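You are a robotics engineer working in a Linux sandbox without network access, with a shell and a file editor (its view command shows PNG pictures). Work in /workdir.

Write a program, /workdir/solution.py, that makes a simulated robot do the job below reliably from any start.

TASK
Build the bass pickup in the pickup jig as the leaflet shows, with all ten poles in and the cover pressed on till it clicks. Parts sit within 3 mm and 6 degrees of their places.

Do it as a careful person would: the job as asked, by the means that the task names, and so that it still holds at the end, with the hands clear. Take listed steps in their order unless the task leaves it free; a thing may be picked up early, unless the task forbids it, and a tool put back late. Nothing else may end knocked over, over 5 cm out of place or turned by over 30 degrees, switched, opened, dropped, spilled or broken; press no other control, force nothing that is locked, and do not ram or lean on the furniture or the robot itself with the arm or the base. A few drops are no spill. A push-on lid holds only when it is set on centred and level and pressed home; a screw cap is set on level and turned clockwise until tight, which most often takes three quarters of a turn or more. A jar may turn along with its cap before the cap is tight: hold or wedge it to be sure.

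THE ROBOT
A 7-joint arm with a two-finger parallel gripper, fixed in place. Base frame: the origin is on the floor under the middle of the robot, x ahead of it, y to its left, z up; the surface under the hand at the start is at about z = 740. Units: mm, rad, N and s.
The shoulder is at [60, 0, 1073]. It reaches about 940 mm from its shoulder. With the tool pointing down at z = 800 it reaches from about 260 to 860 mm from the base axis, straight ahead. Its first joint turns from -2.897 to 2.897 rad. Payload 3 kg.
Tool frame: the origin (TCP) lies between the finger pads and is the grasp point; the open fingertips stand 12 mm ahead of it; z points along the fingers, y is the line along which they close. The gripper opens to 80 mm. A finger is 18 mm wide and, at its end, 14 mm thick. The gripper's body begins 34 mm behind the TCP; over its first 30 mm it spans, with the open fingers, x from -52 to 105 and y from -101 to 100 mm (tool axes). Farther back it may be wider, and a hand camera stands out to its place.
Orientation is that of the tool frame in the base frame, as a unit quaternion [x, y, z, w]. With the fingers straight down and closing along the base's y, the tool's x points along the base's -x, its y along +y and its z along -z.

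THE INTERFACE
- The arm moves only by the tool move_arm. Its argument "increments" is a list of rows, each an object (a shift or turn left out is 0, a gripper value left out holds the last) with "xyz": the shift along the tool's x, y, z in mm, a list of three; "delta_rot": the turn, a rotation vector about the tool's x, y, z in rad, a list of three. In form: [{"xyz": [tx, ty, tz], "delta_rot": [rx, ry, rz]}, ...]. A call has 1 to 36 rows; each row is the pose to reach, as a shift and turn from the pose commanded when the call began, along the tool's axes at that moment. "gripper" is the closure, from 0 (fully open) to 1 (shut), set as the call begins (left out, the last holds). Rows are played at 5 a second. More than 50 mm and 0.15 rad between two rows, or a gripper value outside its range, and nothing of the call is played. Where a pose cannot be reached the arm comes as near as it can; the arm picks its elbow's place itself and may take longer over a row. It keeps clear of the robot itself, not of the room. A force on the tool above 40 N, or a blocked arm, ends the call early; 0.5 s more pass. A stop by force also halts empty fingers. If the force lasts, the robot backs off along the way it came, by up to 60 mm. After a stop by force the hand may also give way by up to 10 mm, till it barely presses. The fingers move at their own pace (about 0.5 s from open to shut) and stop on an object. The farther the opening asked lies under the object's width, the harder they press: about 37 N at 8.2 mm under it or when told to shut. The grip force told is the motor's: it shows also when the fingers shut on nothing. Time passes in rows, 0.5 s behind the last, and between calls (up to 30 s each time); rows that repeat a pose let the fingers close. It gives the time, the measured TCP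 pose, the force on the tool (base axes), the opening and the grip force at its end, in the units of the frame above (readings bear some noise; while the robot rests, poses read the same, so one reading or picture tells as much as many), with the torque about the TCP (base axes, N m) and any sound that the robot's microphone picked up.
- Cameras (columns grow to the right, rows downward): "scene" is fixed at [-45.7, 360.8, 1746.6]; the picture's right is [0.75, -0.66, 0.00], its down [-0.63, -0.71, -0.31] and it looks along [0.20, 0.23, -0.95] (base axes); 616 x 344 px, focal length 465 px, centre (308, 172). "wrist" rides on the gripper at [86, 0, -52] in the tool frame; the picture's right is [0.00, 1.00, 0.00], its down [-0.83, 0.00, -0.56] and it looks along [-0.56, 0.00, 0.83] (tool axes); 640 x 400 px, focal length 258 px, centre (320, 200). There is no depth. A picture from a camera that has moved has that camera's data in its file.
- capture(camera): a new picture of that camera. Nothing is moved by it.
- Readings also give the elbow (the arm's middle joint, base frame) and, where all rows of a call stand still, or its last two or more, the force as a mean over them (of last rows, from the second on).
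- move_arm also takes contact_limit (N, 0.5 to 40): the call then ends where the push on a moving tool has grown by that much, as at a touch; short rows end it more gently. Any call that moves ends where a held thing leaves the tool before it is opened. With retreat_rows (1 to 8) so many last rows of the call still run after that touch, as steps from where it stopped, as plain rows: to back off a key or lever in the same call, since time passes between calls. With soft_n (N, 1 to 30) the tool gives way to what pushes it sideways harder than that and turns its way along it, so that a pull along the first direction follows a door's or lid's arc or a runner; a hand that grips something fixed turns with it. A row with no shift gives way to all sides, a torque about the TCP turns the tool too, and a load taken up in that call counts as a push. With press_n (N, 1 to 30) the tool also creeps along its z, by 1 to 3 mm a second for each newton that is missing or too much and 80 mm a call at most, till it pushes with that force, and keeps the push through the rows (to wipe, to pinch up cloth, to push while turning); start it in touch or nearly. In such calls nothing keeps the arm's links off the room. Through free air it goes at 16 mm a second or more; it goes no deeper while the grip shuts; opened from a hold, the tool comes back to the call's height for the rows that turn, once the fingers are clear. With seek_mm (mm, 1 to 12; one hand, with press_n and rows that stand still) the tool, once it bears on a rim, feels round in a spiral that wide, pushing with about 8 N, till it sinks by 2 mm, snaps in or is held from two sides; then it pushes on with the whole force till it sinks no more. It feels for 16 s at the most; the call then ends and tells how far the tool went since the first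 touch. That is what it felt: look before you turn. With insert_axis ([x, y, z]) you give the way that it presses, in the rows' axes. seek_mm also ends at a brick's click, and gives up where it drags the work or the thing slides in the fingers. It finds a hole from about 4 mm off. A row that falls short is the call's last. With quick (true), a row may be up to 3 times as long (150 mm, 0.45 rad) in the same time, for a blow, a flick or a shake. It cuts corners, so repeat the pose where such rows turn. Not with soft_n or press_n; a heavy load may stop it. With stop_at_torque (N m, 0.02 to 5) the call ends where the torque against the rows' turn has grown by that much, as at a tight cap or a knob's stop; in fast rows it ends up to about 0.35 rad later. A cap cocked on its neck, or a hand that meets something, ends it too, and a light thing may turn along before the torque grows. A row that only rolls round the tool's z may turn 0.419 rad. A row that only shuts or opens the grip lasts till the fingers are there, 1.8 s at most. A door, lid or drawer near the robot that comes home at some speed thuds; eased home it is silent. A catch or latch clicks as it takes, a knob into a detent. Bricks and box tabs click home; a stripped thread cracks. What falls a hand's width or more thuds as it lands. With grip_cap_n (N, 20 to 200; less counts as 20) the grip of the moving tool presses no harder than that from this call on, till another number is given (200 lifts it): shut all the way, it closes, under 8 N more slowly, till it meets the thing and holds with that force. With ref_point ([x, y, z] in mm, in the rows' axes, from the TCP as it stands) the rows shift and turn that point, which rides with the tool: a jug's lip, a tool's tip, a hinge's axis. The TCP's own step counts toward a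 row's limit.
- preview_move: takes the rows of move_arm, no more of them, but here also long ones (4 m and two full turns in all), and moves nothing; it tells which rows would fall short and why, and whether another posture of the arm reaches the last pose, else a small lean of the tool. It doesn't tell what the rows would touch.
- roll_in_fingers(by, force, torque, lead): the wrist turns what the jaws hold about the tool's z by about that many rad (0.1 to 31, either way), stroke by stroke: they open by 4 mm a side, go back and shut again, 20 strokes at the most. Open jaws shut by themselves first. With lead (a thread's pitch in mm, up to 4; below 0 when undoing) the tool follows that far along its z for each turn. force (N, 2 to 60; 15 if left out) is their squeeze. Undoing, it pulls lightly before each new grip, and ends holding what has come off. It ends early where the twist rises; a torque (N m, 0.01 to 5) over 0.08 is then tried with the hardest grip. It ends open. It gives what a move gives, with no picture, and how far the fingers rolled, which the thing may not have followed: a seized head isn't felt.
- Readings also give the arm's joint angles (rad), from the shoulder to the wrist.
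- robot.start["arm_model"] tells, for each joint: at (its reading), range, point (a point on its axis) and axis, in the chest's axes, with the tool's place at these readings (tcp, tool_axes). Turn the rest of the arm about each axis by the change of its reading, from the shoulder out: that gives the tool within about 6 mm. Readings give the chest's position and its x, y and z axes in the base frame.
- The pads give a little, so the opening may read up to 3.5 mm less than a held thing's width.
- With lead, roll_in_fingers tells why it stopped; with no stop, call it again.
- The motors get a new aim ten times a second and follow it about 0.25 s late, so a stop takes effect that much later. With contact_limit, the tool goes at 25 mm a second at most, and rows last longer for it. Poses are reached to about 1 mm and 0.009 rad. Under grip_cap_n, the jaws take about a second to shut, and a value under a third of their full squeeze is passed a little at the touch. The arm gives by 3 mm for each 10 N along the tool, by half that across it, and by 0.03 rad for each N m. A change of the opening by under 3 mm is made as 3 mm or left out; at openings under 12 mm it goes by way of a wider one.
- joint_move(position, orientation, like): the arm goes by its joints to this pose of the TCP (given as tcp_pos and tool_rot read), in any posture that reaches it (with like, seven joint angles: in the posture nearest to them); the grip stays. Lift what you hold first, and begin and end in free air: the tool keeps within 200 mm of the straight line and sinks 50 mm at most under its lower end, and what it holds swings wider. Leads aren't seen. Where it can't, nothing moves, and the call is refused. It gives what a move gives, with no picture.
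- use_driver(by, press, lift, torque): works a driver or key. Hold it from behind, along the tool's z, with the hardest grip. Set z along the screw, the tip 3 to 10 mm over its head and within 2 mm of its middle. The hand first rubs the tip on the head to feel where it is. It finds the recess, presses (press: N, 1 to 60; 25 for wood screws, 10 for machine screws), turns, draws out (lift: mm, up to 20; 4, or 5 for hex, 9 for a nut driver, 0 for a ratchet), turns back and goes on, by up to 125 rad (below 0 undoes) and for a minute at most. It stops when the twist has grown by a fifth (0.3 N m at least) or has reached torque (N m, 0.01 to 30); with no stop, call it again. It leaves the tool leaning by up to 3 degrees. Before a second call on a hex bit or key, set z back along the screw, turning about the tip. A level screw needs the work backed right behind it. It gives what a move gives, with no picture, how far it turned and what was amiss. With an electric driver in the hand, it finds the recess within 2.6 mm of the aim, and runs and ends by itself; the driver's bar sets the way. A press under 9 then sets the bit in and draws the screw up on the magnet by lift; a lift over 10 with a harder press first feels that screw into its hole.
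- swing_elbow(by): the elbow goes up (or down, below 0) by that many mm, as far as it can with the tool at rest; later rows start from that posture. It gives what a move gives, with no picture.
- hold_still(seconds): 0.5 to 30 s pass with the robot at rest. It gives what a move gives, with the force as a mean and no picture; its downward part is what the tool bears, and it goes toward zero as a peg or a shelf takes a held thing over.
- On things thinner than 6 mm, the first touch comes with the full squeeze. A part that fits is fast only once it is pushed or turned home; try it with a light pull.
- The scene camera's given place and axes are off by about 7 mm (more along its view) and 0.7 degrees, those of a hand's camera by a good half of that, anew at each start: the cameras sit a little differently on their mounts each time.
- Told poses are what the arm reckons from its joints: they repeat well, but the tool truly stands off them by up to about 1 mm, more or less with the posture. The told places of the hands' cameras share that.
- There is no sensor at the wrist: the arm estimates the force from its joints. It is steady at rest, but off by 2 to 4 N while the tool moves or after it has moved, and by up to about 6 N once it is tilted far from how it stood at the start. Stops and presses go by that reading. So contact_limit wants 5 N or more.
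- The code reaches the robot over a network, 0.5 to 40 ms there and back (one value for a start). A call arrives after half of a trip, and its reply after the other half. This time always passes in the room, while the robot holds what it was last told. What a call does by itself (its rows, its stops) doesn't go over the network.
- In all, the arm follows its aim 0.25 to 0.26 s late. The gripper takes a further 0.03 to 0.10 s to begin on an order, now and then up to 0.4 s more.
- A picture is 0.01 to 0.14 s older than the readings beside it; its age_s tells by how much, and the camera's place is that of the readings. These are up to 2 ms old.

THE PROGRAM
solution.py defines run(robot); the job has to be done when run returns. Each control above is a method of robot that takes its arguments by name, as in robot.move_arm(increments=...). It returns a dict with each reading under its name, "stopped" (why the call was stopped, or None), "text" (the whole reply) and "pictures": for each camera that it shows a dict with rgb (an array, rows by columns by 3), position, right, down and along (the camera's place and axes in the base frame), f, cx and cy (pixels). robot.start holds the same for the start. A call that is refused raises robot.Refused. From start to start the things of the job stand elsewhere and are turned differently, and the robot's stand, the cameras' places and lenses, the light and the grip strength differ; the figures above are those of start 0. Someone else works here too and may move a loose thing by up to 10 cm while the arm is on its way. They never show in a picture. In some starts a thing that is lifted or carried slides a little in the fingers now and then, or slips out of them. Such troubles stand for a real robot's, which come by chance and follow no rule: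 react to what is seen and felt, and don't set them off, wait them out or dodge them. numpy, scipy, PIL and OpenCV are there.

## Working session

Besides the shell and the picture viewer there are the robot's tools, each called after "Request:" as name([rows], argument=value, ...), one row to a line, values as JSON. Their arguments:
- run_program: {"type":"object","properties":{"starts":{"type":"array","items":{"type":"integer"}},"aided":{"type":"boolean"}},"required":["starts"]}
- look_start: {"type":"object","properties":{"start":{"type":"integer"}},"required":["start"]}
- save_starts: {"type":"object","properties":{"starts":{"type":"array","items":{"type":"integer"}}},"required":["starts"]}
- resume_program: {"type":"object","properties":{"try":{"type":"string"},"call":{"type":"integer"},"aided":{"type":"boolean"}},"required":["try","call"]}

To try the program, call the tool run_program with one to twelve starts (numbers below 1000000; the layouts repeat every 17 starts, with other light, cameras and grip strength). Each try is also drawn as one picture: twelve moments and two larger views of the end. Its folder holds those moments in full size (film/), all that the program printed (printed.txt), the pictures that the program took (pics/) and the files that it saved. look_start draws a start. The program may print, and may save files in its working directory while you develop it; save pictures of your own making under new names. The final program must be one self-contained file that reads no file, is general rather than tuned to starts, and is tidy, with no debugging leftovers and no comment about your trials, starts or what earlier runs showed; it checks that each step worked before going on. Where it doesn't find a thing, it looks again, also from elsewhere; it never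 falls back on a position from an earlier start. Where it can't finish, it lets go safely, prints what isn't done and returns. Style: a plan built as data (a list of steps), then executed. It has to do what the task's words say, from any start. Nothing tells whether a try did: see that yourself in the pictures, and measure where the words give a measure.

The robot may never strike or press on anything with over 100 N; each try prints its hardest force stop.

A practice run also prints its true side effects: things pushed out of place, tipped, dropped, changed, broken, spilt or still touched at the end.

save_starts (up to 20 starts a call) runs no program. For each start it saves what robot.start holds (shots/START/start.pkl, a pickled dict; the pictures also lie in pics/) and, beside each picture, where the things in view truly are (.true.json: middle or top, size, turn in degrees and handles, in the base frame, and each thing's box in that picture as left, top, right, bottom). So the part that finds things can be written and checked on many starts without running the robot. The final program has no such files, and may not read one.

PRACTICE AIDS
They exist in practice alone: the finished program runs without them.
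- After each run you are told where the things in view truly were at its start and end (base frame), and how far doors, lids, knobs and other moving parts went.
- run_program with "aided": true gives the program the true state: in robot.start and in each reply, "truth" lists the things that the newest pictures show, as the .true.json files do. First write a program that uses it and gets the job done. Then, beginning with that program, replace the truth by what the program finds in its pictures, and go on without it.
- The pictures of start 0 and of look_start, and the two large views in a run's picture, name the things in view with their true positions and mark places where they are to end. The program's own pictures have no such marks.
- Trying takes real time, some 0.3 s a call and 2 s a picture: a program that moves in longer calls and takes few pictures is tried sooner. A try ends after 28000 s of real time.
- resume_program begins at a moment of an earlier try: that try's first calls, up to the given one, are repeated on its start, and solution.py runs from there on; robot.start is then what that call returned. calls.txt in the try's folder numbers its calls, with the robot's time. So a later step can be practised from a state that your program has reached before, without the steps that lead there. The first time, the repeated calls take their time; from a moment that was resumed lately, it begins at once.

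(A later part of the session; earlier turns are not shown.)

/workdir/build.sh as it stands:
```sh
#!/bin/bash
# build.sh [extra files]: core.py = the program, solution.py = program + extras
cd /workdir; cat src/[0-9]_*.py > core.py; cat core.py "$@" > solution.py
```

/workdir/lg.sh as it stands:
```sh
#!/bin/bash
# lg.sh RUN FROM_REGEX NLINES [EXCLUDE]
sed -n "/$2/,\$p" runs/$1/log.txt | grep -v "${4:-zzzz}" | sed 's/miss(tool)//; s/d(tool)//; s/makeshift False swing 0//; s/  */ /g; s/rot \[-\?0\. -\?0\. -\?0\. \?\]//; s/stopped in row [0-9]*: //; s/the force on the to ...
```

```bash
cd /workdir; md5sum solution.py core.py; W=190 ./lg.sh 044_start133 "STEP lay the base" 48 "sight_in_hand"; echo ======; W=190 ./lg.sh 044_start118 "STEP set coil 2" 22 "sight_in_hand"
```

```text
8dc800767bb1030a74aee5cc70a42818  solution.py
63b20bd4425143ac7c91fe2c94cb9d9e  core.py
[54.7] STEP lay the baseplate in the jig [1. 1. 0.3 0.9 -0.2 1.4 0.4]
[54.7] choose take the baseplate: cost 0.5 [506.3 605.6 764.6] yaw-32 p0.0 r0.0 open 64 
[68.9] look_again pic15 share 0.99 [-0.46 -0.4 0.53] at [506.5 605. 753.5] tilt 0
[73.1] lower -> short 0.0 [-0.13 0.36 -0.15] at [506.8 605.2 764.2] yaw-32 p0.0 r-0.1 Fz 0.1
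[75.4] grip: [506.8 605.2 764.3] yaw-32 p0.0 r-0.1 w48.4 F[0.4 1.7 0.2] []
[76.7] choose fit the baseplate: cost 0.3 [498.1 428. 766.8] yaw-45 p0.0 r0.0 open 55 
[78.8] glide: [501. 510.3 792.8] yaw-39 p-0.1 r0.1 w6.4 F[1.5 -0.7 -0.3] the held thing left the tool; the commande []
[78.8] PRINT lay the baseplate in the jig: the part slipped out of the fingers
[89.3] wrong colour baseplate [498.05 428.1 756.08]
[89.3] confirm_part pic17 share 0.45 [1.06 0.15 -1.43] rot [0. -0.8 0.1] at [497.7 427.9 757.8]
[110.7] survey [('pole ', 643, 318, 740), ('basep', 506, 539, 748), ('coil', 411, 293, 740), ('coil', 412, 578, 740), ('cover', 630, 480, 740), ('pole', 413, 406, 750), ('pole', 543, 267, 75
[110.7] choose take the baseplate: cost 10.5 [478. 558.3 755.4] yaw149 p0.1 r-3.3 open 57 makeshift True swing 0 
[130.2] look_again pic27 share 0.98 [0.04 0.2 0.67] at [506. 538.8 746.8] tilt 18
[134.1] lower -> short 0.0 [0.39 -0. 0.57] at [478.2 557.7 756.5] yaw149 p0.3 r-5.4 Fz 0.5
[136.0] grip: [478.3 557.6 757.6] yaw149 p0.4 r-5.8 w1.8 F[0.9 1. 1.1] []
[136.0] PRINT lay the baseplate in the jig: the fingers closed to 1.8 mm instead of 50
[147.0] wrong colour baseplate [498.05 428.1 756.08]
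[147.0] confirm_part pic28 share 0.48 [1.14 -0.05 -1.3 ] rot [-0.3 0. 0. ] at [497.8 427.7 757.7]
[168.7] survey [('pole ', 643, 319, 740), ('basep', 517, 557, 740), ('coil', 412, 578, 740), ('coil', 411, 294, 740), ('cover', 630, 480, 740), ('pole', 413, 406, 750), ('pole', 724, 316, 75
[168.7] choose take the baseplate: cost 5.7 [548.4 543.3 753.2] yaw-23 p0.0 r0.0 open 64 makeshift True swing 0 
[185.7] look_again pic38 share 1.00 [0.03 -0.56 0.75] at [517. 556.4 739.3] tilt 0
[189.9] lower -> short 0.0 [0.25 -0.07 -0.02] at [547.9 542.9 753.2] yaw-23 p-0.0 r0.0 Fz -0.3
[192.2] grip: [547.9 542.9 753.3] yaw-23 p-0.0 r0.0 w48.4 F[0.2 0.1 -0.7] []
[193.5] choose put the baseplate down: cost 1.6 [330.8 498.9 754.1] yaw-25 p0.0 r-0.0 open 60 
[199.9] lower -> short 0.0 [0.38 0.45 -0.75] at [330.6 499.5 753.3] yaw-25 p-0.2 r-0.0 Fz 1.3
[203.1] choose take the baseplate: cost 0.1 [300.2 513.2 753.2] yaw-25 p0.0 r-0.0 open 64 
[205.0] look_again pic39 share 1.00 [-0.2 0.59 0.86] at [300.6 513.7 739.2] tilt 0
[209.2] lower -> short 0.0 [0.19 0.6 -0.42] at [300.7 514.3 753.6] yaw-25 p0.3 r0.1 Fz -0.8
[211.3] grip: [300.5 513.7 753.7] yaw-25 p0.0 r-0.2 w48.4 F[2.1 0.8 -0.8] []
[212.2] glide: [300.5 513.3 777.7] yaw-25 p0.0 r-0.1 w25.3 F[2.8 0.7 0.6] the held thing left the tool; the commande []
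[212.2] PRINT lay the baseplate in the jig: the part slipped out of the fingers
[222.8] wrong colour baseplate [498.05 428.1 756.08]
[222.8] confirm_part pic41 share 0.49 [1.07 -0.12 -1.31] rot [-0.6 0.1 0.1] at [498. 427.7 757.7]
[244.4] survey [('pole ', 643, 319, 740), ('basep', 300, 514, 740), ('coil', 412, 578, 740), ('coil', 411, 293, 740), ('cover', 630, 480, 740), ('pole', 413, 406, 750), ('pole', 675, 244, 75
[244.4] choose take the baseplate: cost 0.5 [300.1 514.3 753.2] yaw-25 p0.0 r0.0 open 64 
[260.8] look_again pic51 share 1.00 [-0.86 -0.34 0.58] at [300.7 513.7 739.5] tilt 0
[265.0] lower -> short 0.0 [0.01 0.46 0.38] at [300.9 514.1 752.8] yaw-25 p0.1 r0.2 Fz 0.5
[267.1] grip: [300.9 514.2 752.7] yaw-25 p0.1 r0.2 w48.4 F[1.3 0.1 0.6] []
[268.5] choose fit the baseplate: cost 0.2 [498. 428.1 769.3] yaw-45 p0.0 r0.0 open 55 
[271.6] follow_slide grip [-0.04 0. 13.21] 
[271.6] lined up [498. 428.1 769.3] yaw-45 p0.0 r0.0 drop 0.0 grip [-0.04 0. 13.21]
[274.8] lower -> short 1.5 [-0.36 0.31 -1.52] at [498.5 428.1 768.8] yaw-45 p-0.1 r0.1 Fz 2.7
[285.4] confirm_part pic54 share 0.97 [0.55 -0.22 -1.17] rot [-1.8 0.4 0.3] at [498.2 428. 757.4]
[285.4] confirm_part pic54 share 0.91 [-0.56 0.29 -0.27] rot [0. 0. 0.1] at [498.2 428.8 756.1]
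[285.4] STEP set coil 1 on its pins [0.7 0.5 0.1 2. -0.1 0.5 -0.1]
[285.4] choose take the coil: cost 0.0 [410.7 293.4 757.4] yaw43 p0.0 r0.0 open 36 
[289.0] look_again pic56 share 0.93 [0.22 -0.12 -0.42] at [410.6 293.2 740.5] tilt 0
[293.2] lower -> short 0.0 [-0.22 -0.07 0.4 ] at [410.8 293.3 757.4] yaw43 p-0.1 r0.0 Fz -0.2
======
[123.6] STEP set coil 2 on its pins [1.1 0.6 0.3 1.9 -0.2 0.6 -0.1]
[123.6] choose take the coil: cost 0.2 [-114.8 569.9 762.6] yaw153 p0.0 r0.0 open 36 
[128.7] look_again pic25 share 0.99 [-0.32 -0.15 0.25] at [-115. 570.2 738.8] tilt 0
[132.9] lower -> short 0.0 [0.31 0.13 0.52] at [-114.8 569.9 761.8] yaw153 p-0.2 r0.1 Fz 1.5
[135.1] grip: [-114.8 569.9 761.9] yaw153 p-0.2 r0.1 w21.1 F[-0.4 -1.4 1.7] []
[136.4] choose fit the coil: cost 0.5 [200.5 590.4 781. ] yaw180 p0.0 r-7.0 open 28 
[140.5] follow_slide grip [2.16 -0.17 21.47] 
[142.3] follow_slide grip [2.16 -0.17 21.47] 
[142.3] lined up [198.2 590.5 779.4] yaw180 p0.9 r-6.8 drop 5.0 grip [2.16 -0.17 21.47]
[145.5] <genexpr>: [198.5 591.3 785.9] yaw180 p0.8 r-6.8 w21.1 F[-0.1 -0.9 4.2] touch []
[145.5] lower -> short 3.5 [0.23 -1.19 -3.38] at [198.5 591.3 785.9] yaw180 p0.8 r-6.8 Fz 4.2
[156.3] confirm_part pic29 share 0.98 [1.79 1.85 -4.64] rot [-5.3 0.1 -0.1] at [198.5 593.5 763. ]
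[156.3] PRINT set coil 2 on its pins: the coil doesn't sit right
[162.7] confirm_part pic31 share 0.75 [-0.11 0.29 -0.1 ] rot [-1.5 -0. 0. ] at [200.1 615.9 758.1]
[162.7] confirm_part pic31 share 0.75 [-0.46 0.29 -0.21]  at [200.1 616.2 758.1]
[162.7] confirm_part pic31 share 0.99 [1.88 1.79 -4.65] rot [-5.3 -0. 0.1] at [198.6 593.5 763.1]
[186.6] survey [('pole ', 380, 630, 739), ('coil', 199, 593, 763), ('cover', 163, 449, 739), ('pole', 134, 546, 749), ('pole', 294, 629, 749), ('pole', 448, 651, 749), ('pole', 310, 693, 749
[186.6] choose take the coil: cost 10.6 [198.5 593. 784.3] yaw0 p-0.1 r6.2 open 36 makeshift True swing 0 
[222.2] look_again pic41 share 0.90 [-0.02 -0.18 -0.45] at [198.5 593.2 763.7] tilt 7
[226.5] lower -> short 0.0 [-0.16 0.21 0.49] at [198.7 593.4 784.3] yaw0 p-0.2 r4.9 Fz 2.2
[228.6] grip: [198.7 593.6 784.6] yaw0 p-0.2 r5.0 w21.5 F[0.8 -1.8 1.1] []
[229.9] choose put the coil down: cost 1.4 [0.5 564.3 760. ] yaw6 p-0.1 r5.0 open 34 
```

View /workdir/runs/044_start133/film.png

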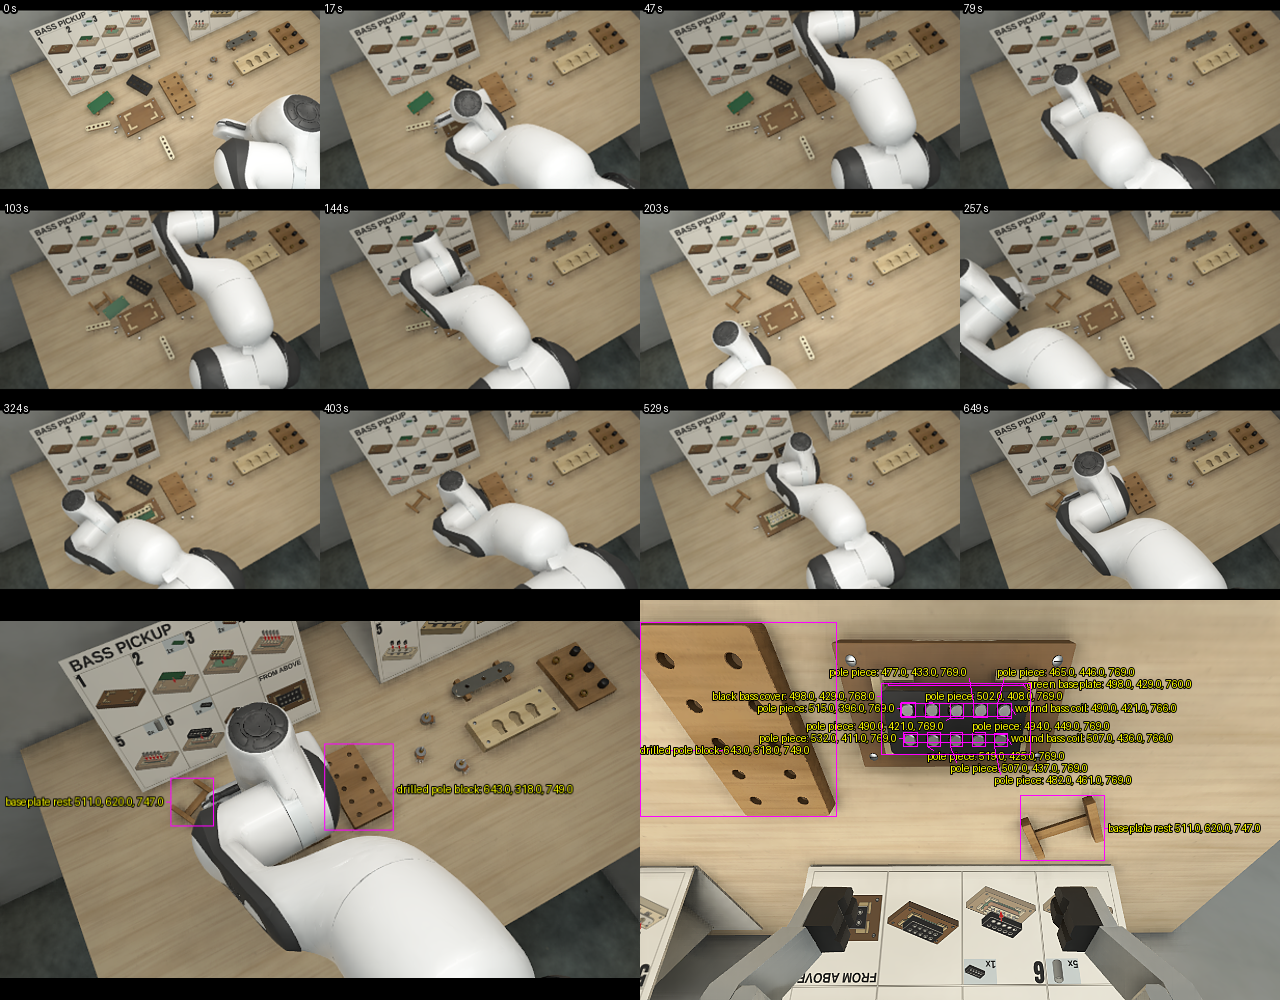

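```bash
cd /workdir; rm -rf src_044; cp -r src src_044; ./build.sh; md5sum solution.py; wc -l solution.py; diff final_041.py solution.py; grep -n -E "open\(|pickle|truth|import os" solution.py
```

```text
63b20bd4425143ac7c91fe2c94cb9d9e  solution.py
1551 solution.py
400c400
< def fit(sights, spread, radii):
---
> def fit(sights, spread, radii, start=0.0):
408c408
<     change = np.zeros(len(spread))
---
>     change = np.zeros(len(spread)) + start
518c518,521
<     """The camera's true pose on the hand and the jig's pose, from pictures of the jig from several sides."""
---
>     """The camera's true pose on the hand and the jig's pose, from pictures of the jig from several sides.
> 
>     At first each picture is shifted by itself to where it shows the jig; then all have to agree.
>     """
525,526c528,536
<     spread = [4, 4, 4, 0.6, 0.6, 0.6, 8, 8, 5, 0, 0, 3] + [0.1] * 3 * len(pictures)
<     change, quality = fit([sight(*item) for item in enumerate(pictures)], spread, (16, 10, 6, 4, 3, 2, 2))
---
>     def offset(picture):
>         (_, seen), = match(JIG, [picture], Grid(jig, 130, 95, 2))
>         return picture.tool[:3, :3].T @ (jig - seen)[:3, 3]
> 
>     sights = [sight(*item) for item in enumerate(pictures)]
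>     change = np.concatenate([np.zeros(12), *map(offset, pictures)])
>     for slack, radii in ((10, (16, 12, 10, 6, 4)), (0.1, (6, 4, 3, 2, 2))):
>         spread = [5, 5, 8, 0.6, 0.6, 0.6, 10, 10, 10, 0, 0, 3] + [slack] * 3 * len(pictures)
>         change, quality = fit(sights, spread, radii, change)
782,785c792,793
<     def go(self, *waypoints, stride=35, opening=None):
<         """Goes through free air from pose to pose and comes to rest at the last."""
<         poses = [pose for a, b in zip((self.aim, *waypoints), waypoints) for pose in path(a, b, stride) + [b]]
<         options = {} if opening is None else {"gripper": 1 - opening / 80}
---
>     def glide(self, poses, **options):
>         """Plays poses along which nothing should be in the way."""
788a797,801
> 
>     def go(self, *waypoints, stride=35, opening=None):
>         """Goes through free air from pose to pose and comes to rest at the last."""
>         poses = [pose for a, b in zip((self.aim, *waypoints), waypoints) for pose in path(a, b, stride) + [b]]
>         self.glide(poses, **({} if opening is None else {"gripper": 1 - opening / 80}))
793,794c806,807
<     def arrive(self, **options):
<         """Makes up for a miss of the aim; tells whether that was stopped early."""
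---
>     def arrive(self):
>         """Makes up for a miss of the aim in free air."""
801,803c814
<             if self.play(path(self.aim, target, 4)[:33] + [target] * 2, **options):
<                 return True
<         return False
---
>             self.glide(path(self.aim, target, 4)[:33] + [target] * 2)
806c817
<         """Goes down to a pose, the last mm slowly, and stops at a touch; gives how far above that was."""
---
>         """Goes down to a pose, the last mm slowly, and stops at a touch; gives by how much it fell short."""
809c820,821
<         return self.tool[2, 3] - target[2, 3] if touched or self.arrive(contact_limit=force) else 0
---
>         short = self.tool[2, 3] - target[2, 3]
>         return short if touched or short > 1.4 else 0
1053a1066,1067
>         if self.setbacks:
>             self.find_jig()
1056c1070
<         pictures = [self.view(top, back + yaw, pitch, 165) for yaw, pitch in views]
---
>         pictures = [self.view(top, back + yaw, pitch, 165 + 10 * self.setbacks) for yaw, pitch in views]
1416c1430
<         drop = min(drop, 10)
---
>         drop = min(drop + 1.5, 10)
```

Request:
run_program(starts=[134,135,136,137,138,139,140,141,142,143,144,145])

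```text
start 134: the program ran to its end; ended at 464 s after 305 calls; force stops 0; side effects: none; picture: runs/045_start134/film.png
truly, at the start (base frame, mm): green baseplate middle [396.0, 648.0, 758.0], turned -67.0 degrees; wound bass coil middle [209.0, 443.0, 747.0], turned 44.0 degrees; wound bass coil middle [237.0, 703.0, 747.0], turned 138.0 degrees; pole piece middle [684.0, 440.0, 750.0], turned -72.0 degrees; pole piece middle [437.0, 361.0, 750.0], turned 170.0 degrees; pole piece middle [456.0, 282.0, 750.0], turned 165.0 degrees; pole piece middle [266.0, 491.0, 750.0], turned 72.0 degrees; pole piece middle [525.0, 424.0, 750.0], turned 67.0 degrees; pole piece middle [484.0, 547.0, 750.0], turned -130.0 degrees; pole piece middle [627.0, 547.0, 750.0], turned 170.0 degrees; pole piece middle [602.0, 330.0, 750.0], turned 140.0 degrees; pole piece middle [708.0, 392.0, 750.0], turned 169.0 degrees; pole piece middle [467.0, 391.0, 750.0], turned -58.0 degrees; black bass cover middle [326.0, 384.0, 749.0], turned -178.0 degrees; baseplate rest middle [396.0, 648.0, 747.0], turned -67.0 degrees
truly, at the end (base frame, mm): green baseplate middle [428.0, 499.0, 760.0], turned -45.0 degrees; wound bass coil middle [436.0, 507.0, 766.0], turned 135.0 degrees; wound bass coil middle [420.0, 491.0, 766.0], turned 136.0 degrees; pole piece middle [433.0, 479.0, 769.0], turned -77.0 degrees; pole piece middle [448.0, 495.0, 769.0], turned 165.0 degrees; pole piece middle [407.0, 504.0, 769.0], turned -150.0 degrees; pole piece middle [461.0, 483.0, 769.0], turned 77.0 degrees; pole piece middle [436.0, 507.0, 769.0], turned 72.0 degrees; pole piece middle [411.0, 532.0, 769.0], turned -123.0 degrees; pole piece middle [395.0, 516.0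, 769.0], turned 165.0 degrees; pole piece middle [420.0, 491.0, 769.0], turned 106.0 degrees; pole piece middle [445.0, 467.0, 769.0], turned -154.0 degrees; pole piece middle [424.0, 520.0, 769.0], turned -36.0 degrees; black bass cover middle [428.0, 499.0, 768.0], turned -45.0 degrees; baseplate rest middle [396.0, 648.0, 747.0], turned -67.0 degrees; drilled pole block middle [573.0, 389.0, 749.0], turned -45.0 degrees
set coil 1 on its pins: the coil is not where it was
The pickup is built and its cover has clicked.

start 135: the program ran to its end; ended at 430 s after 272 calls; force stops 0; side effects: none; picture: runs/045_start135/film.png
truly, at the start (base frame, mm): green baseplate middle [113.0, 713.0, 758.0], turned 4.0 degrees; wound bass coil middle [47.0, 607.0, 747.0], turned -120.0 degrees; wound bass coil middle [-115.0, 570.0, 747.0], turned 153.0 degrees; pole piece middle [428.0, 498.0, 750.0], turned 100.0 degrees; black bass cover middle [163.0, 449.0, 749.0], turned 115.0 degrees; control pot middle [607.0, 560.0, 757.0], turned 20.0 degrees
truly, at the end (base frame, mm): green baseplate middle [201.0, 605.0, 760.0], turned 0.0 degrees; wound bass coil middle [200.0, 594.0, 766.0], turned 180.0 degrees; pole piece middle [218.0, 617.0, 769.0], turned -48.0 degrees; pole piece middle [183.0, 593.0, 769.0], turned -11.0 degrees; pole piece middle [236.0, 617.0, 769.0], turned -162.0 degrees; pole piece middle [201.0, 617.0, 769.0], turned -176.0 degrees; pole piece middle [235.0, 594.0, 769.0], turned -30.0 degrees; pole piece middle [166.0, 616.0, 769.0], turned -6.0 degrees; pole piece middle [184.0, 616.0, 769.0], turned 95.0 degrees; pole piece middle [200.0, 594.0, 769.0], turned 173.0 degrees; pole piece middle [165.0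, 594.0, 769.0], turned 37.0 degrees; pole piece middle [218.0, 594.0, 769.0], turned -71.0 degrees; black bass cover middle [201.0, 605.0, 768.0], turned 180.0 degrees; baseplate rest middle [113.0, 713.0, 747.0], turned 4.0 degrees; drilled pole block middle [380.0, 630.0, 749.0], turned 0.0 degrees; bass pickup leaflet middle [166.0, 923.0, 873.0], turned -2.0 degrees
The pickup is built and its cover has clicked.

start 136: the program ran to its end; ended at 520 s after 334 calls; force stops 0; side effects: none; picture: runs/045_start136/film.png
truly, at the start (base frame, mm): green baseplate middle [43.0, 745.0, 758.0], turned 11.0 degrees; wound bass coil middle [-94.0, 620.0, 747.0], turned -169.0 degrees; wound bass coil middle [44.0, 496.0, 747.0], turned 131.0 degrees; pole piece middle [197.0, 590.0, 750.0], turned -144.0 degrees; pole piece middle [180.0, 542.0, 750.0], turned 141.0 degrees; pole piece middle [370.0, 518.0, 750.0], turned -46.0 degrees; pole piece middle [221.0, 490.0, 750.0], turned -42.0 degrees; pole piece middle [285.0, 531.0, 750.0], turned -153.0 degrees; pole piece middle [228.0, 616.0, 750.0], turned -14.0 degrees; pole piece middle [371.0, 660.0, 750.0], turned -103.0 degrees; black bass cover middle [361.0, 767.0, 749.0], turned 176.0 degrees; drilled pole block middle [280.0, 630.0, 749.0], turned 0.0 degrees; control pot middle [442.0, 626.0, 757.0], turned -35.0 degrees; control pot middle [507.0, 560.0, 757.0], turned 20.0 degrees; control pot middle [504.0, 692.0, 757.0], turned 60.0 degrees
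truly, at the end (base frame, mm): green baseplate middle [99.0, 605.0, 760.0], turned 0.0 degrees; wound bass coil middle [99.0, 594.0, 766.0], turned 180.0 degrees; wound bass coil middle [100.0, 617.0, 766.0], turned 180.0 degrees; pole piece middle [65.0, 617.0, 769.0], turned -144.0 degrees; pole piece middle [135.0, 616.0, 769.0], turned 83.0 degrees; pole piece middle [116.0, 594.0, 769.0], turned -135.0 degrees; pole piece middle [82.0, 616.0, 769.0], turned -165.0 degrees; pole piece middle [100.0, 617.0, 769.0], turned -140.0 degrees; pole piece middle [99.0, 594.0, 769.0], turned 35.0 degrees; pole piece middle [117.0, 617.0, 769.0], turned -43.0 degrees; pole piece middle [64.0, 594.0, 769.0], turned -154.0 degrees; pole piece middle [134.0, 594.0, 769.0], turned -15.0 degrees; pole piece middle [81.0, 594.0, 769.0], turned -50.0 degrees; black bass cover middle [99.0, 605.0, 768.0], turned -180.0 degrees; baseplate rest middle [43.0, 745.0, 747.0], turned 11.0 degrees; drilled pole block middle [280.0, 630.0, 749.0], turned 0.0 degrees
set the cover on: the cover doesn't sit right
The pickup is built and its cover has clicked.

start 137: the program ran to its end; ended at 416 s after 270 calls; force stops 0; side effects: none; picture: runs/045_start137/film.png
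truly, at the start (base frame, mm): green baseplate middle [563.0, 538.0, 758.0], turned -55.0 degrees; wound bass coil middle [378.0, 365.0, 747.0], turned 147.0 degrees; wound bass coil middle [387.0, 532.0, 747.0], turned -102.0 degrees; pole piece middle [484.0, 570.0, 750.0], turned 63.0 degrees; pole piece middle [749.0, 255.0, 750.0], turned 126.0 degrees; pole piece middle [477.0, 308.0, 750.0], turned 46.0 degrees; pole piece middle [579.0, 155.0, 750.0], turned 61.0 degrees; pole piece middle [616.0, 190.0, 750.0], turned 148.0 degrees; pole piece middle [563.0, 194.0, 750.0], turned 94.0 degrees; pole piece middle [694.0, 214.0, 750.0], turned 59.0 degrees; pole piece middle [752.0, 410.0, 750.0], turned -162.0 degrees; pole piece middle [713.0, 488.0, 750.0], turned 35.0 degrees; pole piece middle [499.0, 281.0, 750.0], turned -54.0 degrees; black bass cover middle [644.0, 417.0, 749.0], turned -60.0 degrees; baseplate rest middle [563.0, 538.0, 747.0], turned -55.0 degrees; drilled pole block middle [679.0, 283.0, 749.0], turned -45.0 degrees
truly, at the end (base frame, mm): green baseplate middle [534.0, 393.0, 760.0], turned -45.0 degrees; wound bass coil middle [542.0, 401.0, 766.0], turned 135.0 degrees; wound bass coil middle [525.0, 385.0, 766.0], turned -45.0 degrees; pole piece middle [542.0, 401.0, 769.0], turned 67.0 degrees; pole piece middle [525.0, 385.0, 769.0], turned 142.0 degrees; pole piece middle [516.0, 426.0, 769.0], turned 51.0 degrees; pole piece middle [513.0, 397.0, 769.0], turned 46.0 degrees; pole piece middle [567.0, 376.0, 769.0], turned -149.0 degrees; pole piece middle [554.0, 388.0, 769.0], turned 89.0 degrees; pole piece middle [500.0, 409.0, 769.0], turned 123.0 degrees; pole piece middle [537.0, 373.0, 769.0], turned -117.0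 degrees; pole piece middle [551.0, 360.0, 769.0], turned 58.0 degrees; pole piece middle [529.0, 413.0, 769.0], turned 31.0 degrees; black bass cover middle [534.0, 393.0, 768.0], turned -45.0 degrees; baseplate rest middle [563.0, 538.0, 747.0], turned -55.0 degrees; drilled pole block middle [679.0, 283.0, 749.0], turned -45.0 degrees
The pickup is built and its cover has clicked.

start 138: the program ran to its end; ended at 455 s after 274 calls; force stops 0; side effects: none; picture: runs/045_start138/film.png
truly, at the start (base frame, mm): green baseplate middle [591.0, 40.0, 758.0], turned -124.0 degrees; wound bass coil middle [406.0, -220.0, 747.0], turned 155.0 degrees; wound bass coil middle [393.0, -96.0, 747.0], turned 10.0 degrees; pole piece middle [562.0, -270.0, 750.0], turned -105.0 degrees; pole piece middle [499.0, -375.0, 750.0], turned 128.0 degrees; pole piece middle [579.0, -402.0, 750.0], turned 39.0 degrees; pole piece middle [654.0, -384.0, 750.0], turned -21.0 degrees; pole piece middle [612.0, -247.0, 750.0], turned 38.0 degrees; pole piece middle [740.0, -407.0, 750.0], turned -32.0 degrees; pole piece middle [786.0, -305.0, 750.0], turned 63.0 degrees; pole piece middle [587.0, -277.0, 750.0], turned -112.0 degrees; pole piece middle [642.0, -422.0, 750.0], turned -40.0 degrees; pole piece middle [582.0, -41.0, 750.0], turned 46.0 degrees; black bass cover middle [733.0, -105.0, 749.0], turned -80.0 degrees; drilled pole block middle [630.0, -330.0, 749.0], turned -90.0 degrees; baseplate rest middle [591.0, 40.0, 747.0], turned -124.0 degrees
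truly, at the end (base frame, mm): green baseplate middle [605.0, -150.0, 760.0], turned -90.0 degrees; wound bass coil middle [616.0, -150.0, 766.0], turned 90.0 degrees; wound bass coil middle [594.0, -150.0, 766.0], turned 90.0 degrees; pole piece middle [594.0, -167.0, 769.0], turned -105.0 degrees; pole piece middle [617.0, -168.0, 769.0], turned 137.0 degrees; pole piece middle [617.0, -186.0, 769.0], turned 40.0 degrees; pole piece middle [594.0, -150.0, 769.0], turned -59.0 degrees; pole piece middle [616.0, -115.0, 769.0], turned 40.0 degrees; pole piece middle [594.0, -132.0, 769.0], turned -34.0 degrees; pole piece middle [616.0, -150.0, 769.0], turned 143.0 degrees; pole piece middle [594.0, -185.0, 769.0], turned -110.0 degrees; pole piece middle [594.0, -115.0, 769.0], turned 20.0 degrees; pole piece middle [617.0, -133.0, 769.0], turned 46.0 degrees; black bass cover middle [605.0, -150.0, 768.0], turned -90.0 degrees; drilled pole block middle [630.0, -330.0, 749.0], turned -90.0 degrees; baseplate rest middle [591.0, 40.0, 747.0], turned -124.0 degrees
The pickup is built and its cover has clicked.

start 139: the program ran to its end; ended at 492 s after 316 calls; force stops 0; side effects: none; picture: runs/045_start139/film.png
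truly, at the start (base frame, mm): green baseplate middle [751.0, 71.0, 758.0], turned -84.0 degrees; wound bass coil middle [691.0, 232.0, 747.0], turned 93.0 degrees; wound bass coil middle [494.0, 89.0, 747.0], turned -165.0 degrees; pole piece middle [655.0, -349.0, 750.0], turned -29.0 degrees; pole piece middle [795.0, -247.0, 750.0], turned 40.0 degrees; pole piece middle [724.0, -132.0, 750.0], turned 22.0 degrees; pole piece middle [511.0, -242.0, 750.0], turned 107.0 degrees; pole piece middle [529.0, -310.0, 750.0], turned 91.0 degrees; pole piece middle [474.0, -185.0, 750.0], turned -28.0 degrees; pole piece middle [471.0, -130.0, 750.0], turned -121.0 degrees; pole piece middle [733.0, -234.0, 750.0], turned 97.0 degrees; pole piece middle [483.0, -273.0, 750.0], turned -92.0 degrees; pole piece middle [673.0, 36.0, 750.0], turned 39.0 degrees; black bass cover middle [431.0, -20.0, 749.0], turned 38.0 degrees
truly, at the end (base frame, mm): green baseplate middle [606.0, -50.0, 760.0], turned -90.0 degrees; wound bass coil middle [595.0, -50.0, 766.0], turned 90.0 degrees; wound bass coil middle [617.0, -50.0, 766.0], turned -90.0 degrees; pole piece middle [595.0, -86.0, 769.0], turned -29.0 degrees; pole piece middle [594.0, -68.0, 769.0], turned -19.0 degrees; pole piece middle [617.0, -32.0, 769.0], turned 110.0 degrees; pole piece middle [617.0, -84.0, 769.0], turned 107.0 degrees; pole piece middle [595.0, -50.0, 769.0], turned -169.0 degrees; pole piece middle [618.0, -67.0, 769.0], turned -29.0 degrees; pole piece middle [617.0, -49.0, 769.0], turned -109.0 degrees; pole piece middle [594.0, -15.0, 769.0], turned 103.0 degrees; pole piece middle [594.0, -33.0, 769.0], turned -142.0 degrees; pole piece middle [617.0, -15.0, 769.0], turned 41.0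 degrees; black bass cover middle [606.0, -50.0, 768.0], turned 90.0 degrees; baseplate rest middle [751.0, 71.0, 747.0], turned -84.0 degrees; drilled pole block middle [630.0, -230.0, 749.0], turned -90.0 degrees
set the cover on: the part slipped out of the fingers
The pickup is built and its cover has clicked.

start 140: the program ran to its end; ended at 565 s after 370 calls; force stops 0; side effects: none; picture: runs/045_start140/film.png
truly, at the start (base frame, mm): green baseplate middle [68.0, 720.0, 758.0], turned 1.0 degrees; wound bass coil middle [6.0, 525.0, 747.0], turned 174.0 degrees; wound bass coil middle [-59.0, 601.0, 747.0], turned 25.0 degrees; pole piece middle [288.0, 740.0, 750.0], turned -19.0 degrees; pole piece middle [422.0, 705.0, 750.0], turned -150.0 degrees; pole piece middle [163.0, 473.0, 750.0], turned 21.0 degrees; pole piece middle [228.0, 543.0, 750.0], turned 139.0 degrees; pole piece middle [388.0, 627.0, 745.0], turned 108.0 degrees; pole piece middle [210.0, 475.0, 750.0], turned -47.0 degrees; pole piece middle [436.0, 569.0, 750.0], turned -177.0 degrees; pole piece middle [394.0, 541.0, 750.0], turned 56.0 degrees; pole piece middle [109.0, 467.0, 750.0], turned 43.0 degrees; black bass cover middle [201.0, 699.0, 749.0], turned -22.0 degrees; baseplate rest middle [68.0, 720.0, 747.0], turned 1.0 degrees; drilled pole block middle [321.0, 614.0, 749.0], turned 0.0 degrees
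truly, at the end (base frame, mm): green baseplate middle [150.0, 605.0, 760.0], turned 0.0 degrees; wound bass coil middle [150.0, 616.0, 766.0], turned -180.0 degrees; wound bass coil middle [149.0, 593.0, 766.0], turned 0.0 degrees; pole piece middle [185.0, 617.0, 769.0], turned 61.0 degrees; pole piece middle [167.0, 593.0, 769.0], turned -101.0 degrees; pole piece middle [132.0, 616.0, 769.0], turned 110.0 degrees; pole piece middle [115.0, 616.0, 769.0], turned 138.0 degrees; pole piece middle [184.0, 594.0, 769.0], turned 7.0 degrees; pole piece middle [150.0, 616.0, 769.0], turned -47.0 degrees; pole piece middle [149.0, 593.0, 769.0], turned -177.0 degrees; pole piece middle [132.0, 593.0, 769.0], turned 26.0 degrees; pole piece middle [167.0, 616.0, 769.0], turned 43.0 degrees; pole piece middle [115.0, 593.0, 769.0], turned -13.0 degrees; black bass cover middle [150.0, 605.0, 768.0], turned 0.0 degrees; baseplate rest middle [68.0, 720.0, 747.0], turned 1.0 degrees; drilled pole block middle [321.0, 614.0, 749.0], turned 0.0 degrees
put in pole 6: the part slipped out of the fingers
put in pole 8: the part slipped out of the fingers
The pickup is built and its cover has clicked.

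start 141: the program ran to its end; ended at 503 s after 321 calls; force stops 0; side effects: none; picture: runs/045_start141/film.png
truly, at the start (base frame, mm): green baseplate middle [-20.0, 737.0, 758.0], turned 2.0 degrees; wound bass coil middle [-150.0, 784.0, 747.0], turned 171.0 degrees; wound bass coil middle [-143.0, 660.0, 747.0], turned -95.0 degrees; pole piece middle [299.0, 543.0, 750.0], turned -159.0 degrees; pole piece middle [71.0, 546.0, 750.0], turned 26.0 degrees; pole piece middle [260.0, 756.0, 750.0], turned -153.0 degrees; pole piece middle [338.0, 532.0, 750.0], turned 90.0 degrees; pole piece middle [203.0, 787.0, 750.0], turned -170.0 degrees; pole piece middle [151.0, 555.0, 750.0], turned -169.0 degrees; pole piece middle [61.0, 668.0, 750.0], turned 67.0 degrees; black bass cover middle [110.0, 754.0, 749.0], turned -1.0 degrees; drilled pole block middle [237.0, 669.0, 749.0], turned -10.0 degrees; control pot middle [392.0, 626.0, 757.0], turned -35.0 degrees; baseplate rest middle [-20.0, 737.0, 747.0], turned 2.0 degrees; control pot middle [457.0, 560.0, 757.0], turned 20.0 degrees
truly, at the end (base frame, mm): green baseplate middle [50.0, 605.0, 760.0], turned 0.0 degrees; wound bass coil middle [-150.0, 784.0, 747.0], turned 171.0 degrees; wound bass coil middle [50.0, 616.0, 766.0], turned 0.0 degrees; pole piece middle [299.0, 543.0, 750.0], turned -159.0 degrees; pole piece middle [338.0, 532.0, 750.0], turned 90.0 degrees; pole piece middle [203.0, 787.0, 750.0], turned -170.0 degrees; black bass cover middle [110.0, 754.0, 749.0], turned -1.0 degrees; baseplate rest middle [-20.0, 737.0, 747.0], turned 2.0 degrees; bass pickup leaflet middle [66.0, 921.0, 873.0], turned 0.0 degrees; drilled pole block middle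 [237.0, 669.0, 749.0], turned -10.0 degrees
set coil 2 on its pins: something is in the fingers' way at the coil
set coil 2 on its pins: something is in the fingers' way at the coil
set coil 2 on its pins: something is in the fingers' way at the coil
set coil 2 on its pins: something is in the fingers' way at the coil
set coil 2 on its pins: something is in the fingers' way at the coil
set coil 2 on its pins: something is in the fingers' way at the coil
set coil 2 on its pins: something is in the fingers' way at the coil
set coil 2 on its pins: something is in the fingers' way at the coil
Not done: set coil 2 on its pins; put in pole 1; put in pole 2; put in pole 3; put in pole 4; put in pole 5; put in pole 6; put in pole 7; put in pole 8; put in pole 9; put in pole 10; check the poles; set the cover on; press the cover till it clicks; check the cover and clear the hand

start 142: the program ran to its end; ended at 454 s after 276 calls; force stops 0; side effects: none; picture: runs/045_start142/film.png
truly, at the start (base frame, mm): green baseplate middle [487.0, 575.0, 758.0], turned -60.0 degrees; wound bass coil middle [377.0, 348.0, 747.0], turned 135.0 degrees; wound bass coil middle [411.0, 473.0, 747.0], turned 52.0 degrees; pole piece middle [596.0, 312.0, 750.0], turned 2.0 degrees; pole piece middle [824.0, 322.0, 750.0], turned 50.0 degrees; pole piece middle [815.0, 368.0, 750.0], turned 180.0 degrees; pole piece middle [604.0, 576.0, 750.0], turned 16.0 degrees; pole piece middle [603.0, 138.0, 750.0], turned -92.0 degrees; pole piece middle [594.0, 199.0, 750.0], turned -45.0 degrees; pole piece middle [464.0, 383.0, 750.0], turned -133.0 degrees; pole piece middle [672.0, 361.0, 750.0], turned 0.0 degrees; pole piece middle [643.0, 371.0, 750.0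], turned -106.0 degrees; pole piece middle [743.0, 412.0, 750.0], turned 53.0 degrees; black bass cover middle [649.0, 487.0, 749.0], turned -54.0 degrees
truly, at the end (base frame, mm): green baseplate middle [535.0, 392.0, 760.0], turned -45.0 degrees; wound bass coil middle [527.0, 384.0, 766.0], turned 135.0 degrees; wound bass coil middle [543.0, 401.0, 766.0], turned 135.0 degrees; pole piece middle [518.0, 426.0, 769.0], turned -2.0 degrees; pole piece middle [552.0, 359.0, 769.0], turned 56.0 degrees; pole piece middle [527.0, 385.0, 769.0], turned -145.0 degrees; pole piece middle [555.0, 388.0, 769.0], turned 102.0 degrees; pole piece middle [515.0, 397.0, 769.0], turned -147.0 degrees; pole piece middle [568.0, 377.0, 769.0], turned -29.0 degrees; pole piece middle [540.0, 372.0, 769.0], turned -88.0 degrees; pole piece middle [543.0, 400.0, 769.0], turned -5.0 degrees; pole piece middle [530.0, 413.0, 769.0], turned -142.0 degrees; pole piece middle [502.0, 409.0, 769.0], turned 48.0 degrees; black bass cover middle [535.0, 392.0, 768.0], turned -45.0 degrees; baseplate rest middle [487.0, 575.0, 747.0], turned -60.0 degrees; drilled pole block middle [729.0, 292.0, 749.0], turned -41.0 degrees
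The pickup is built and its cover has clicked.

start 143: the program ran to its end; ended at 448 s after 284 calls; force stops 0; side effects: none; picture: runs/045_start143/film.png
truly, at the start (base frame, mm): green baseplate middle [500.0, 574.0, 758.0], turned -64.0 degrees; wound bass coil middle [440.0, 323.0, 747.0], turned 114.0 degrees; wound bass coil middle [267.0, 416.0, 747.0], turned -144.0 degrees; pole piece middle [371.0, 391.0, 750.0], turned 21.0 degrees; pole piece middle [493.0, 343.0, 750.0], turned 91.0 degrees; pole piece middle [579.0, 293.0, 750.0], turned 114.0 degrees; pole piece middle [800.0, 273.0, 750.0], turned -138.0 degrees; pole piece middle [773.0, 349.0, 750.0], turned 0.0 degrees; pole piece middle [556.0, 257.0, 750.0], turned -116.0 degrees; pole piece middle [526.0, 488.0, 750.0], turned 95.0 degrees; pole piece middle [726.0, 388.0, 745.0], turned 123.0 degrees; pole piece middle [647.0, 169.0, 750.0], turned 170.0 degrees; black bass cover middle [648.0, 467.0, 749.0], turned -42.0 degrees; drilled pole block middle [679.0, 283.0, 749.0], turned -45.0 degrees; control pot middle [790.0, 73.0, 757.0], turned -25.0 degrees; control pot middle [791.0, 165.0, 757.0], turned -80.0 degrees
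truly, at the end (base frame, mm): green baseplate middle [534.0, 392.0, 760.0], turned -45.0 degrees; wound bass coil middle [542.0, 400.0, 766.0], turned 135.0 degrees; wound bass coil middle [526.0, 384.0, 766.0], turned 135.0 degrees; pole piece middle [501.0, 409.0, 769.0], turned 76.0 degrees; pole piece middle [518.0, 425.0, 769.0], turned 94.0 degrees; pole piece middle [542.0, 401.0, 769.0], turned 119.0 degrees; pole piece middle [554.0, 388.0, 769.0], turned 22.0 degrees; pole piece middle [539.0, 371.0, 769.0], turned -123.0 degrees; pole piece middle [514.0, 396.0, 769.0], turned -25.0 degrees; pole piece middle [566.0, 376.0, 769.0], turned -122.0 degrees; pole piece middle [530.0, 413.0, 769.0], turned 20.0 degrees; pole piece middle [551.0, 360.0, 769.0], turned 15.0 degrees; pole piece middle [526.0, 384.0, 769.0], turned -133.0 degrees; black bass cover middle [534.0, 392.0, 768.0], turned -45.0 degrees; baseplate rest middle [500.0, 574.0, 747.0], turned -64.0 degrees; drilled pole block middle [679.0, 283.0, 749.0], turned -45.0 degrees
The pickup is built and its cover has clicked.

start 144: the program ran to its end; ended at 443 s after 279 calls; force stops 1, the hardest at 40 N; side effects: none; picture: runs/045_start144/film.png
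truly, at the start (base frame, mm): green baseplate middle [767.0, -76.0, 758.0], turned -105.0 degrees; wound bass coil middle [467.0, -161.0, 747.0], turned -26.0 degrees; wound bass coil middle [447.0, -72.0, 747.0], turned -161.0 degrees; pole piece middle [774.0, -177.0, 750.0], turned -73.0 degrees; pole piece middle [719.0, -170.0, 750.0], turned 1.0 degrees; pole piece middle [515.0, 49.0, 750.0], turned -162.0 degrees; pole piece middle [785.0, 32.0, 750.0], turned 166.0 degrees; pole piece middle [793.0, -211.0, 750.0], turned 131.0 degrees; pole piece middle [667.0, -41.0, 750.0], turned 81.0 degrees; pole piece middle [752.0, -259.0, 750.0], turned -72.0 degrees; black bass cover middle [703.0, 124.0, 749.0], turned -84.0 degrees
truly, at the end (base frame, mm): green baseplate middle [606.0, -100.0, 760.0], turned -90.0 degrees; wound bass coil middle [617.0, -100.0, 766.0], turned -90.0 degrees; wound bass coil middle [594.0, -100.0, 766.0], turned -90.0 degrees; pole piece middle [618.0, -118.0, 769.0], turned 176.0 degrees; pole piece middle [617.0, -83.0, 769.0], turned -89.0 degrees; pole piece middle [617.0, -100.0, 769.0], turned -171.0 degrees; pole piece middle [594.0, -83.0, 769.0], turned 117.0 degrees; pole piece middle [595.0, -117.0, 769.0], turned 81.0 degrees; pole piece middle [594.0, -65.0, 769.0], turned 134.0 degrees; pole piece middle [618.0, -65.0, 769.0], turned 80.0 degrees; pole piece middle [595.0, -135.0, 769.0], turned -158.0 degrees; pole piece middle [594.0, -100.0, 769.0], turned -27.0 degrees; pole piece middle [617.0, -135.0, 769.0], turned -132.0 degrees; black bass cover middle [606.0, -100.0, 768.0], turned -90.0 degrees; baseplate rest middle [767.0, -76.0, 747.0], turned -105.0 degrees; drilled pole block middle [630.0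, -280.0, 749.0], turned -90.0 degrees
The pickup is built and its cover has clicked.

start 145: the program ran to its end; ended at 481 s after 287 calls; force stops 0; side effects: none; picture: runs/045_start145/film.png
truly, at the start (base frame, mm): green baseplate middle [151.0, 750.0, 758.0], turned -11.0 degrees; wound bass coil middle [-41.0, 543.0, 747.0], turned 84.0 degrees; wound bass coil middle [-206.0, 624.0, 747.0], turned -58.0 degrees; pole piece middle [370.0, 722.0, 750.0], turned -54.0 degrees; pole piece middle [388.0, 614.0, 750.0], turned -89.0 degrees; pole piece middle [9.0, 611.0, 750.0], turned -53.0 degrees; pole piece middle [28.0, 661.0, 750.0], turned -127.0 degrees; pole piece middle [191.0, 502.0, 750.0], turned -146.0 degrees; pole piece middle [371.0, 524.0, 750.0], turned 147.0 degrees; pole piece middle [223.0, 600.0, 750.0], turned 163.0 degrees; pole piece middle [304.0, 745.0, 750.0], turned -19.0 degrees; pole piece middle [16.0, 534.0, 750.0], turned -82.0 degrees; pole piece middle [210.0, 549.0, 750.0], turned 45.0 degrees; black bass cover middle [93.0, 444.0, 749.0], turned 4.0 degrees
truly, at the end (base frame, mm): green baseplate middle [99.0, 606.0, 760.0], turned 0.0 degrees; wound bass coil middle [99.0, 617.0, 766.0], turned 0.0 degrees; wound bass coil middle [99.0, 595.0, 766.0], turned 0.0 degrees; pole piece middle [99.0, 594.0, 769.0], turned -44.0 degrees; pole piece middle [82.0, 594.0, 769.0], turned -38.0 degrees; pole piece middle [134.0, 594.0, 769.0], turned -49.0 degrees; pole piece middle [117.0, 595.0, 769.0], turned -157.0 degrees; pole piece middle [116.0, 617.0, 769.0], turned -146.0 degrees; pole piece middle [64.0, 594.0, 769.0], turned -153.0 degrees; pole piece middle [81.0, 617.0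, 769.0], turned 163.0 degrees; pole piece middle [134.0, 617.0, 769.0], turned -79.0 degrees; pole piece middle [64.0, 617.0, 769.0], turned -82.0 degrees; pole piece middle [99.0, 617.0, 769.0], turned 45.0 degrees; black bass cover middle [99.0, 606.0, 768.0], turned 0.0 degrees; baseplate rest middle [151.0, 750.0, 747.0], turned -11.0 degrees; drilled pole block middle [280.0, 630.0, 749.0], turned 0.0 degrees
The pickup is built and its cover has clicked.
```

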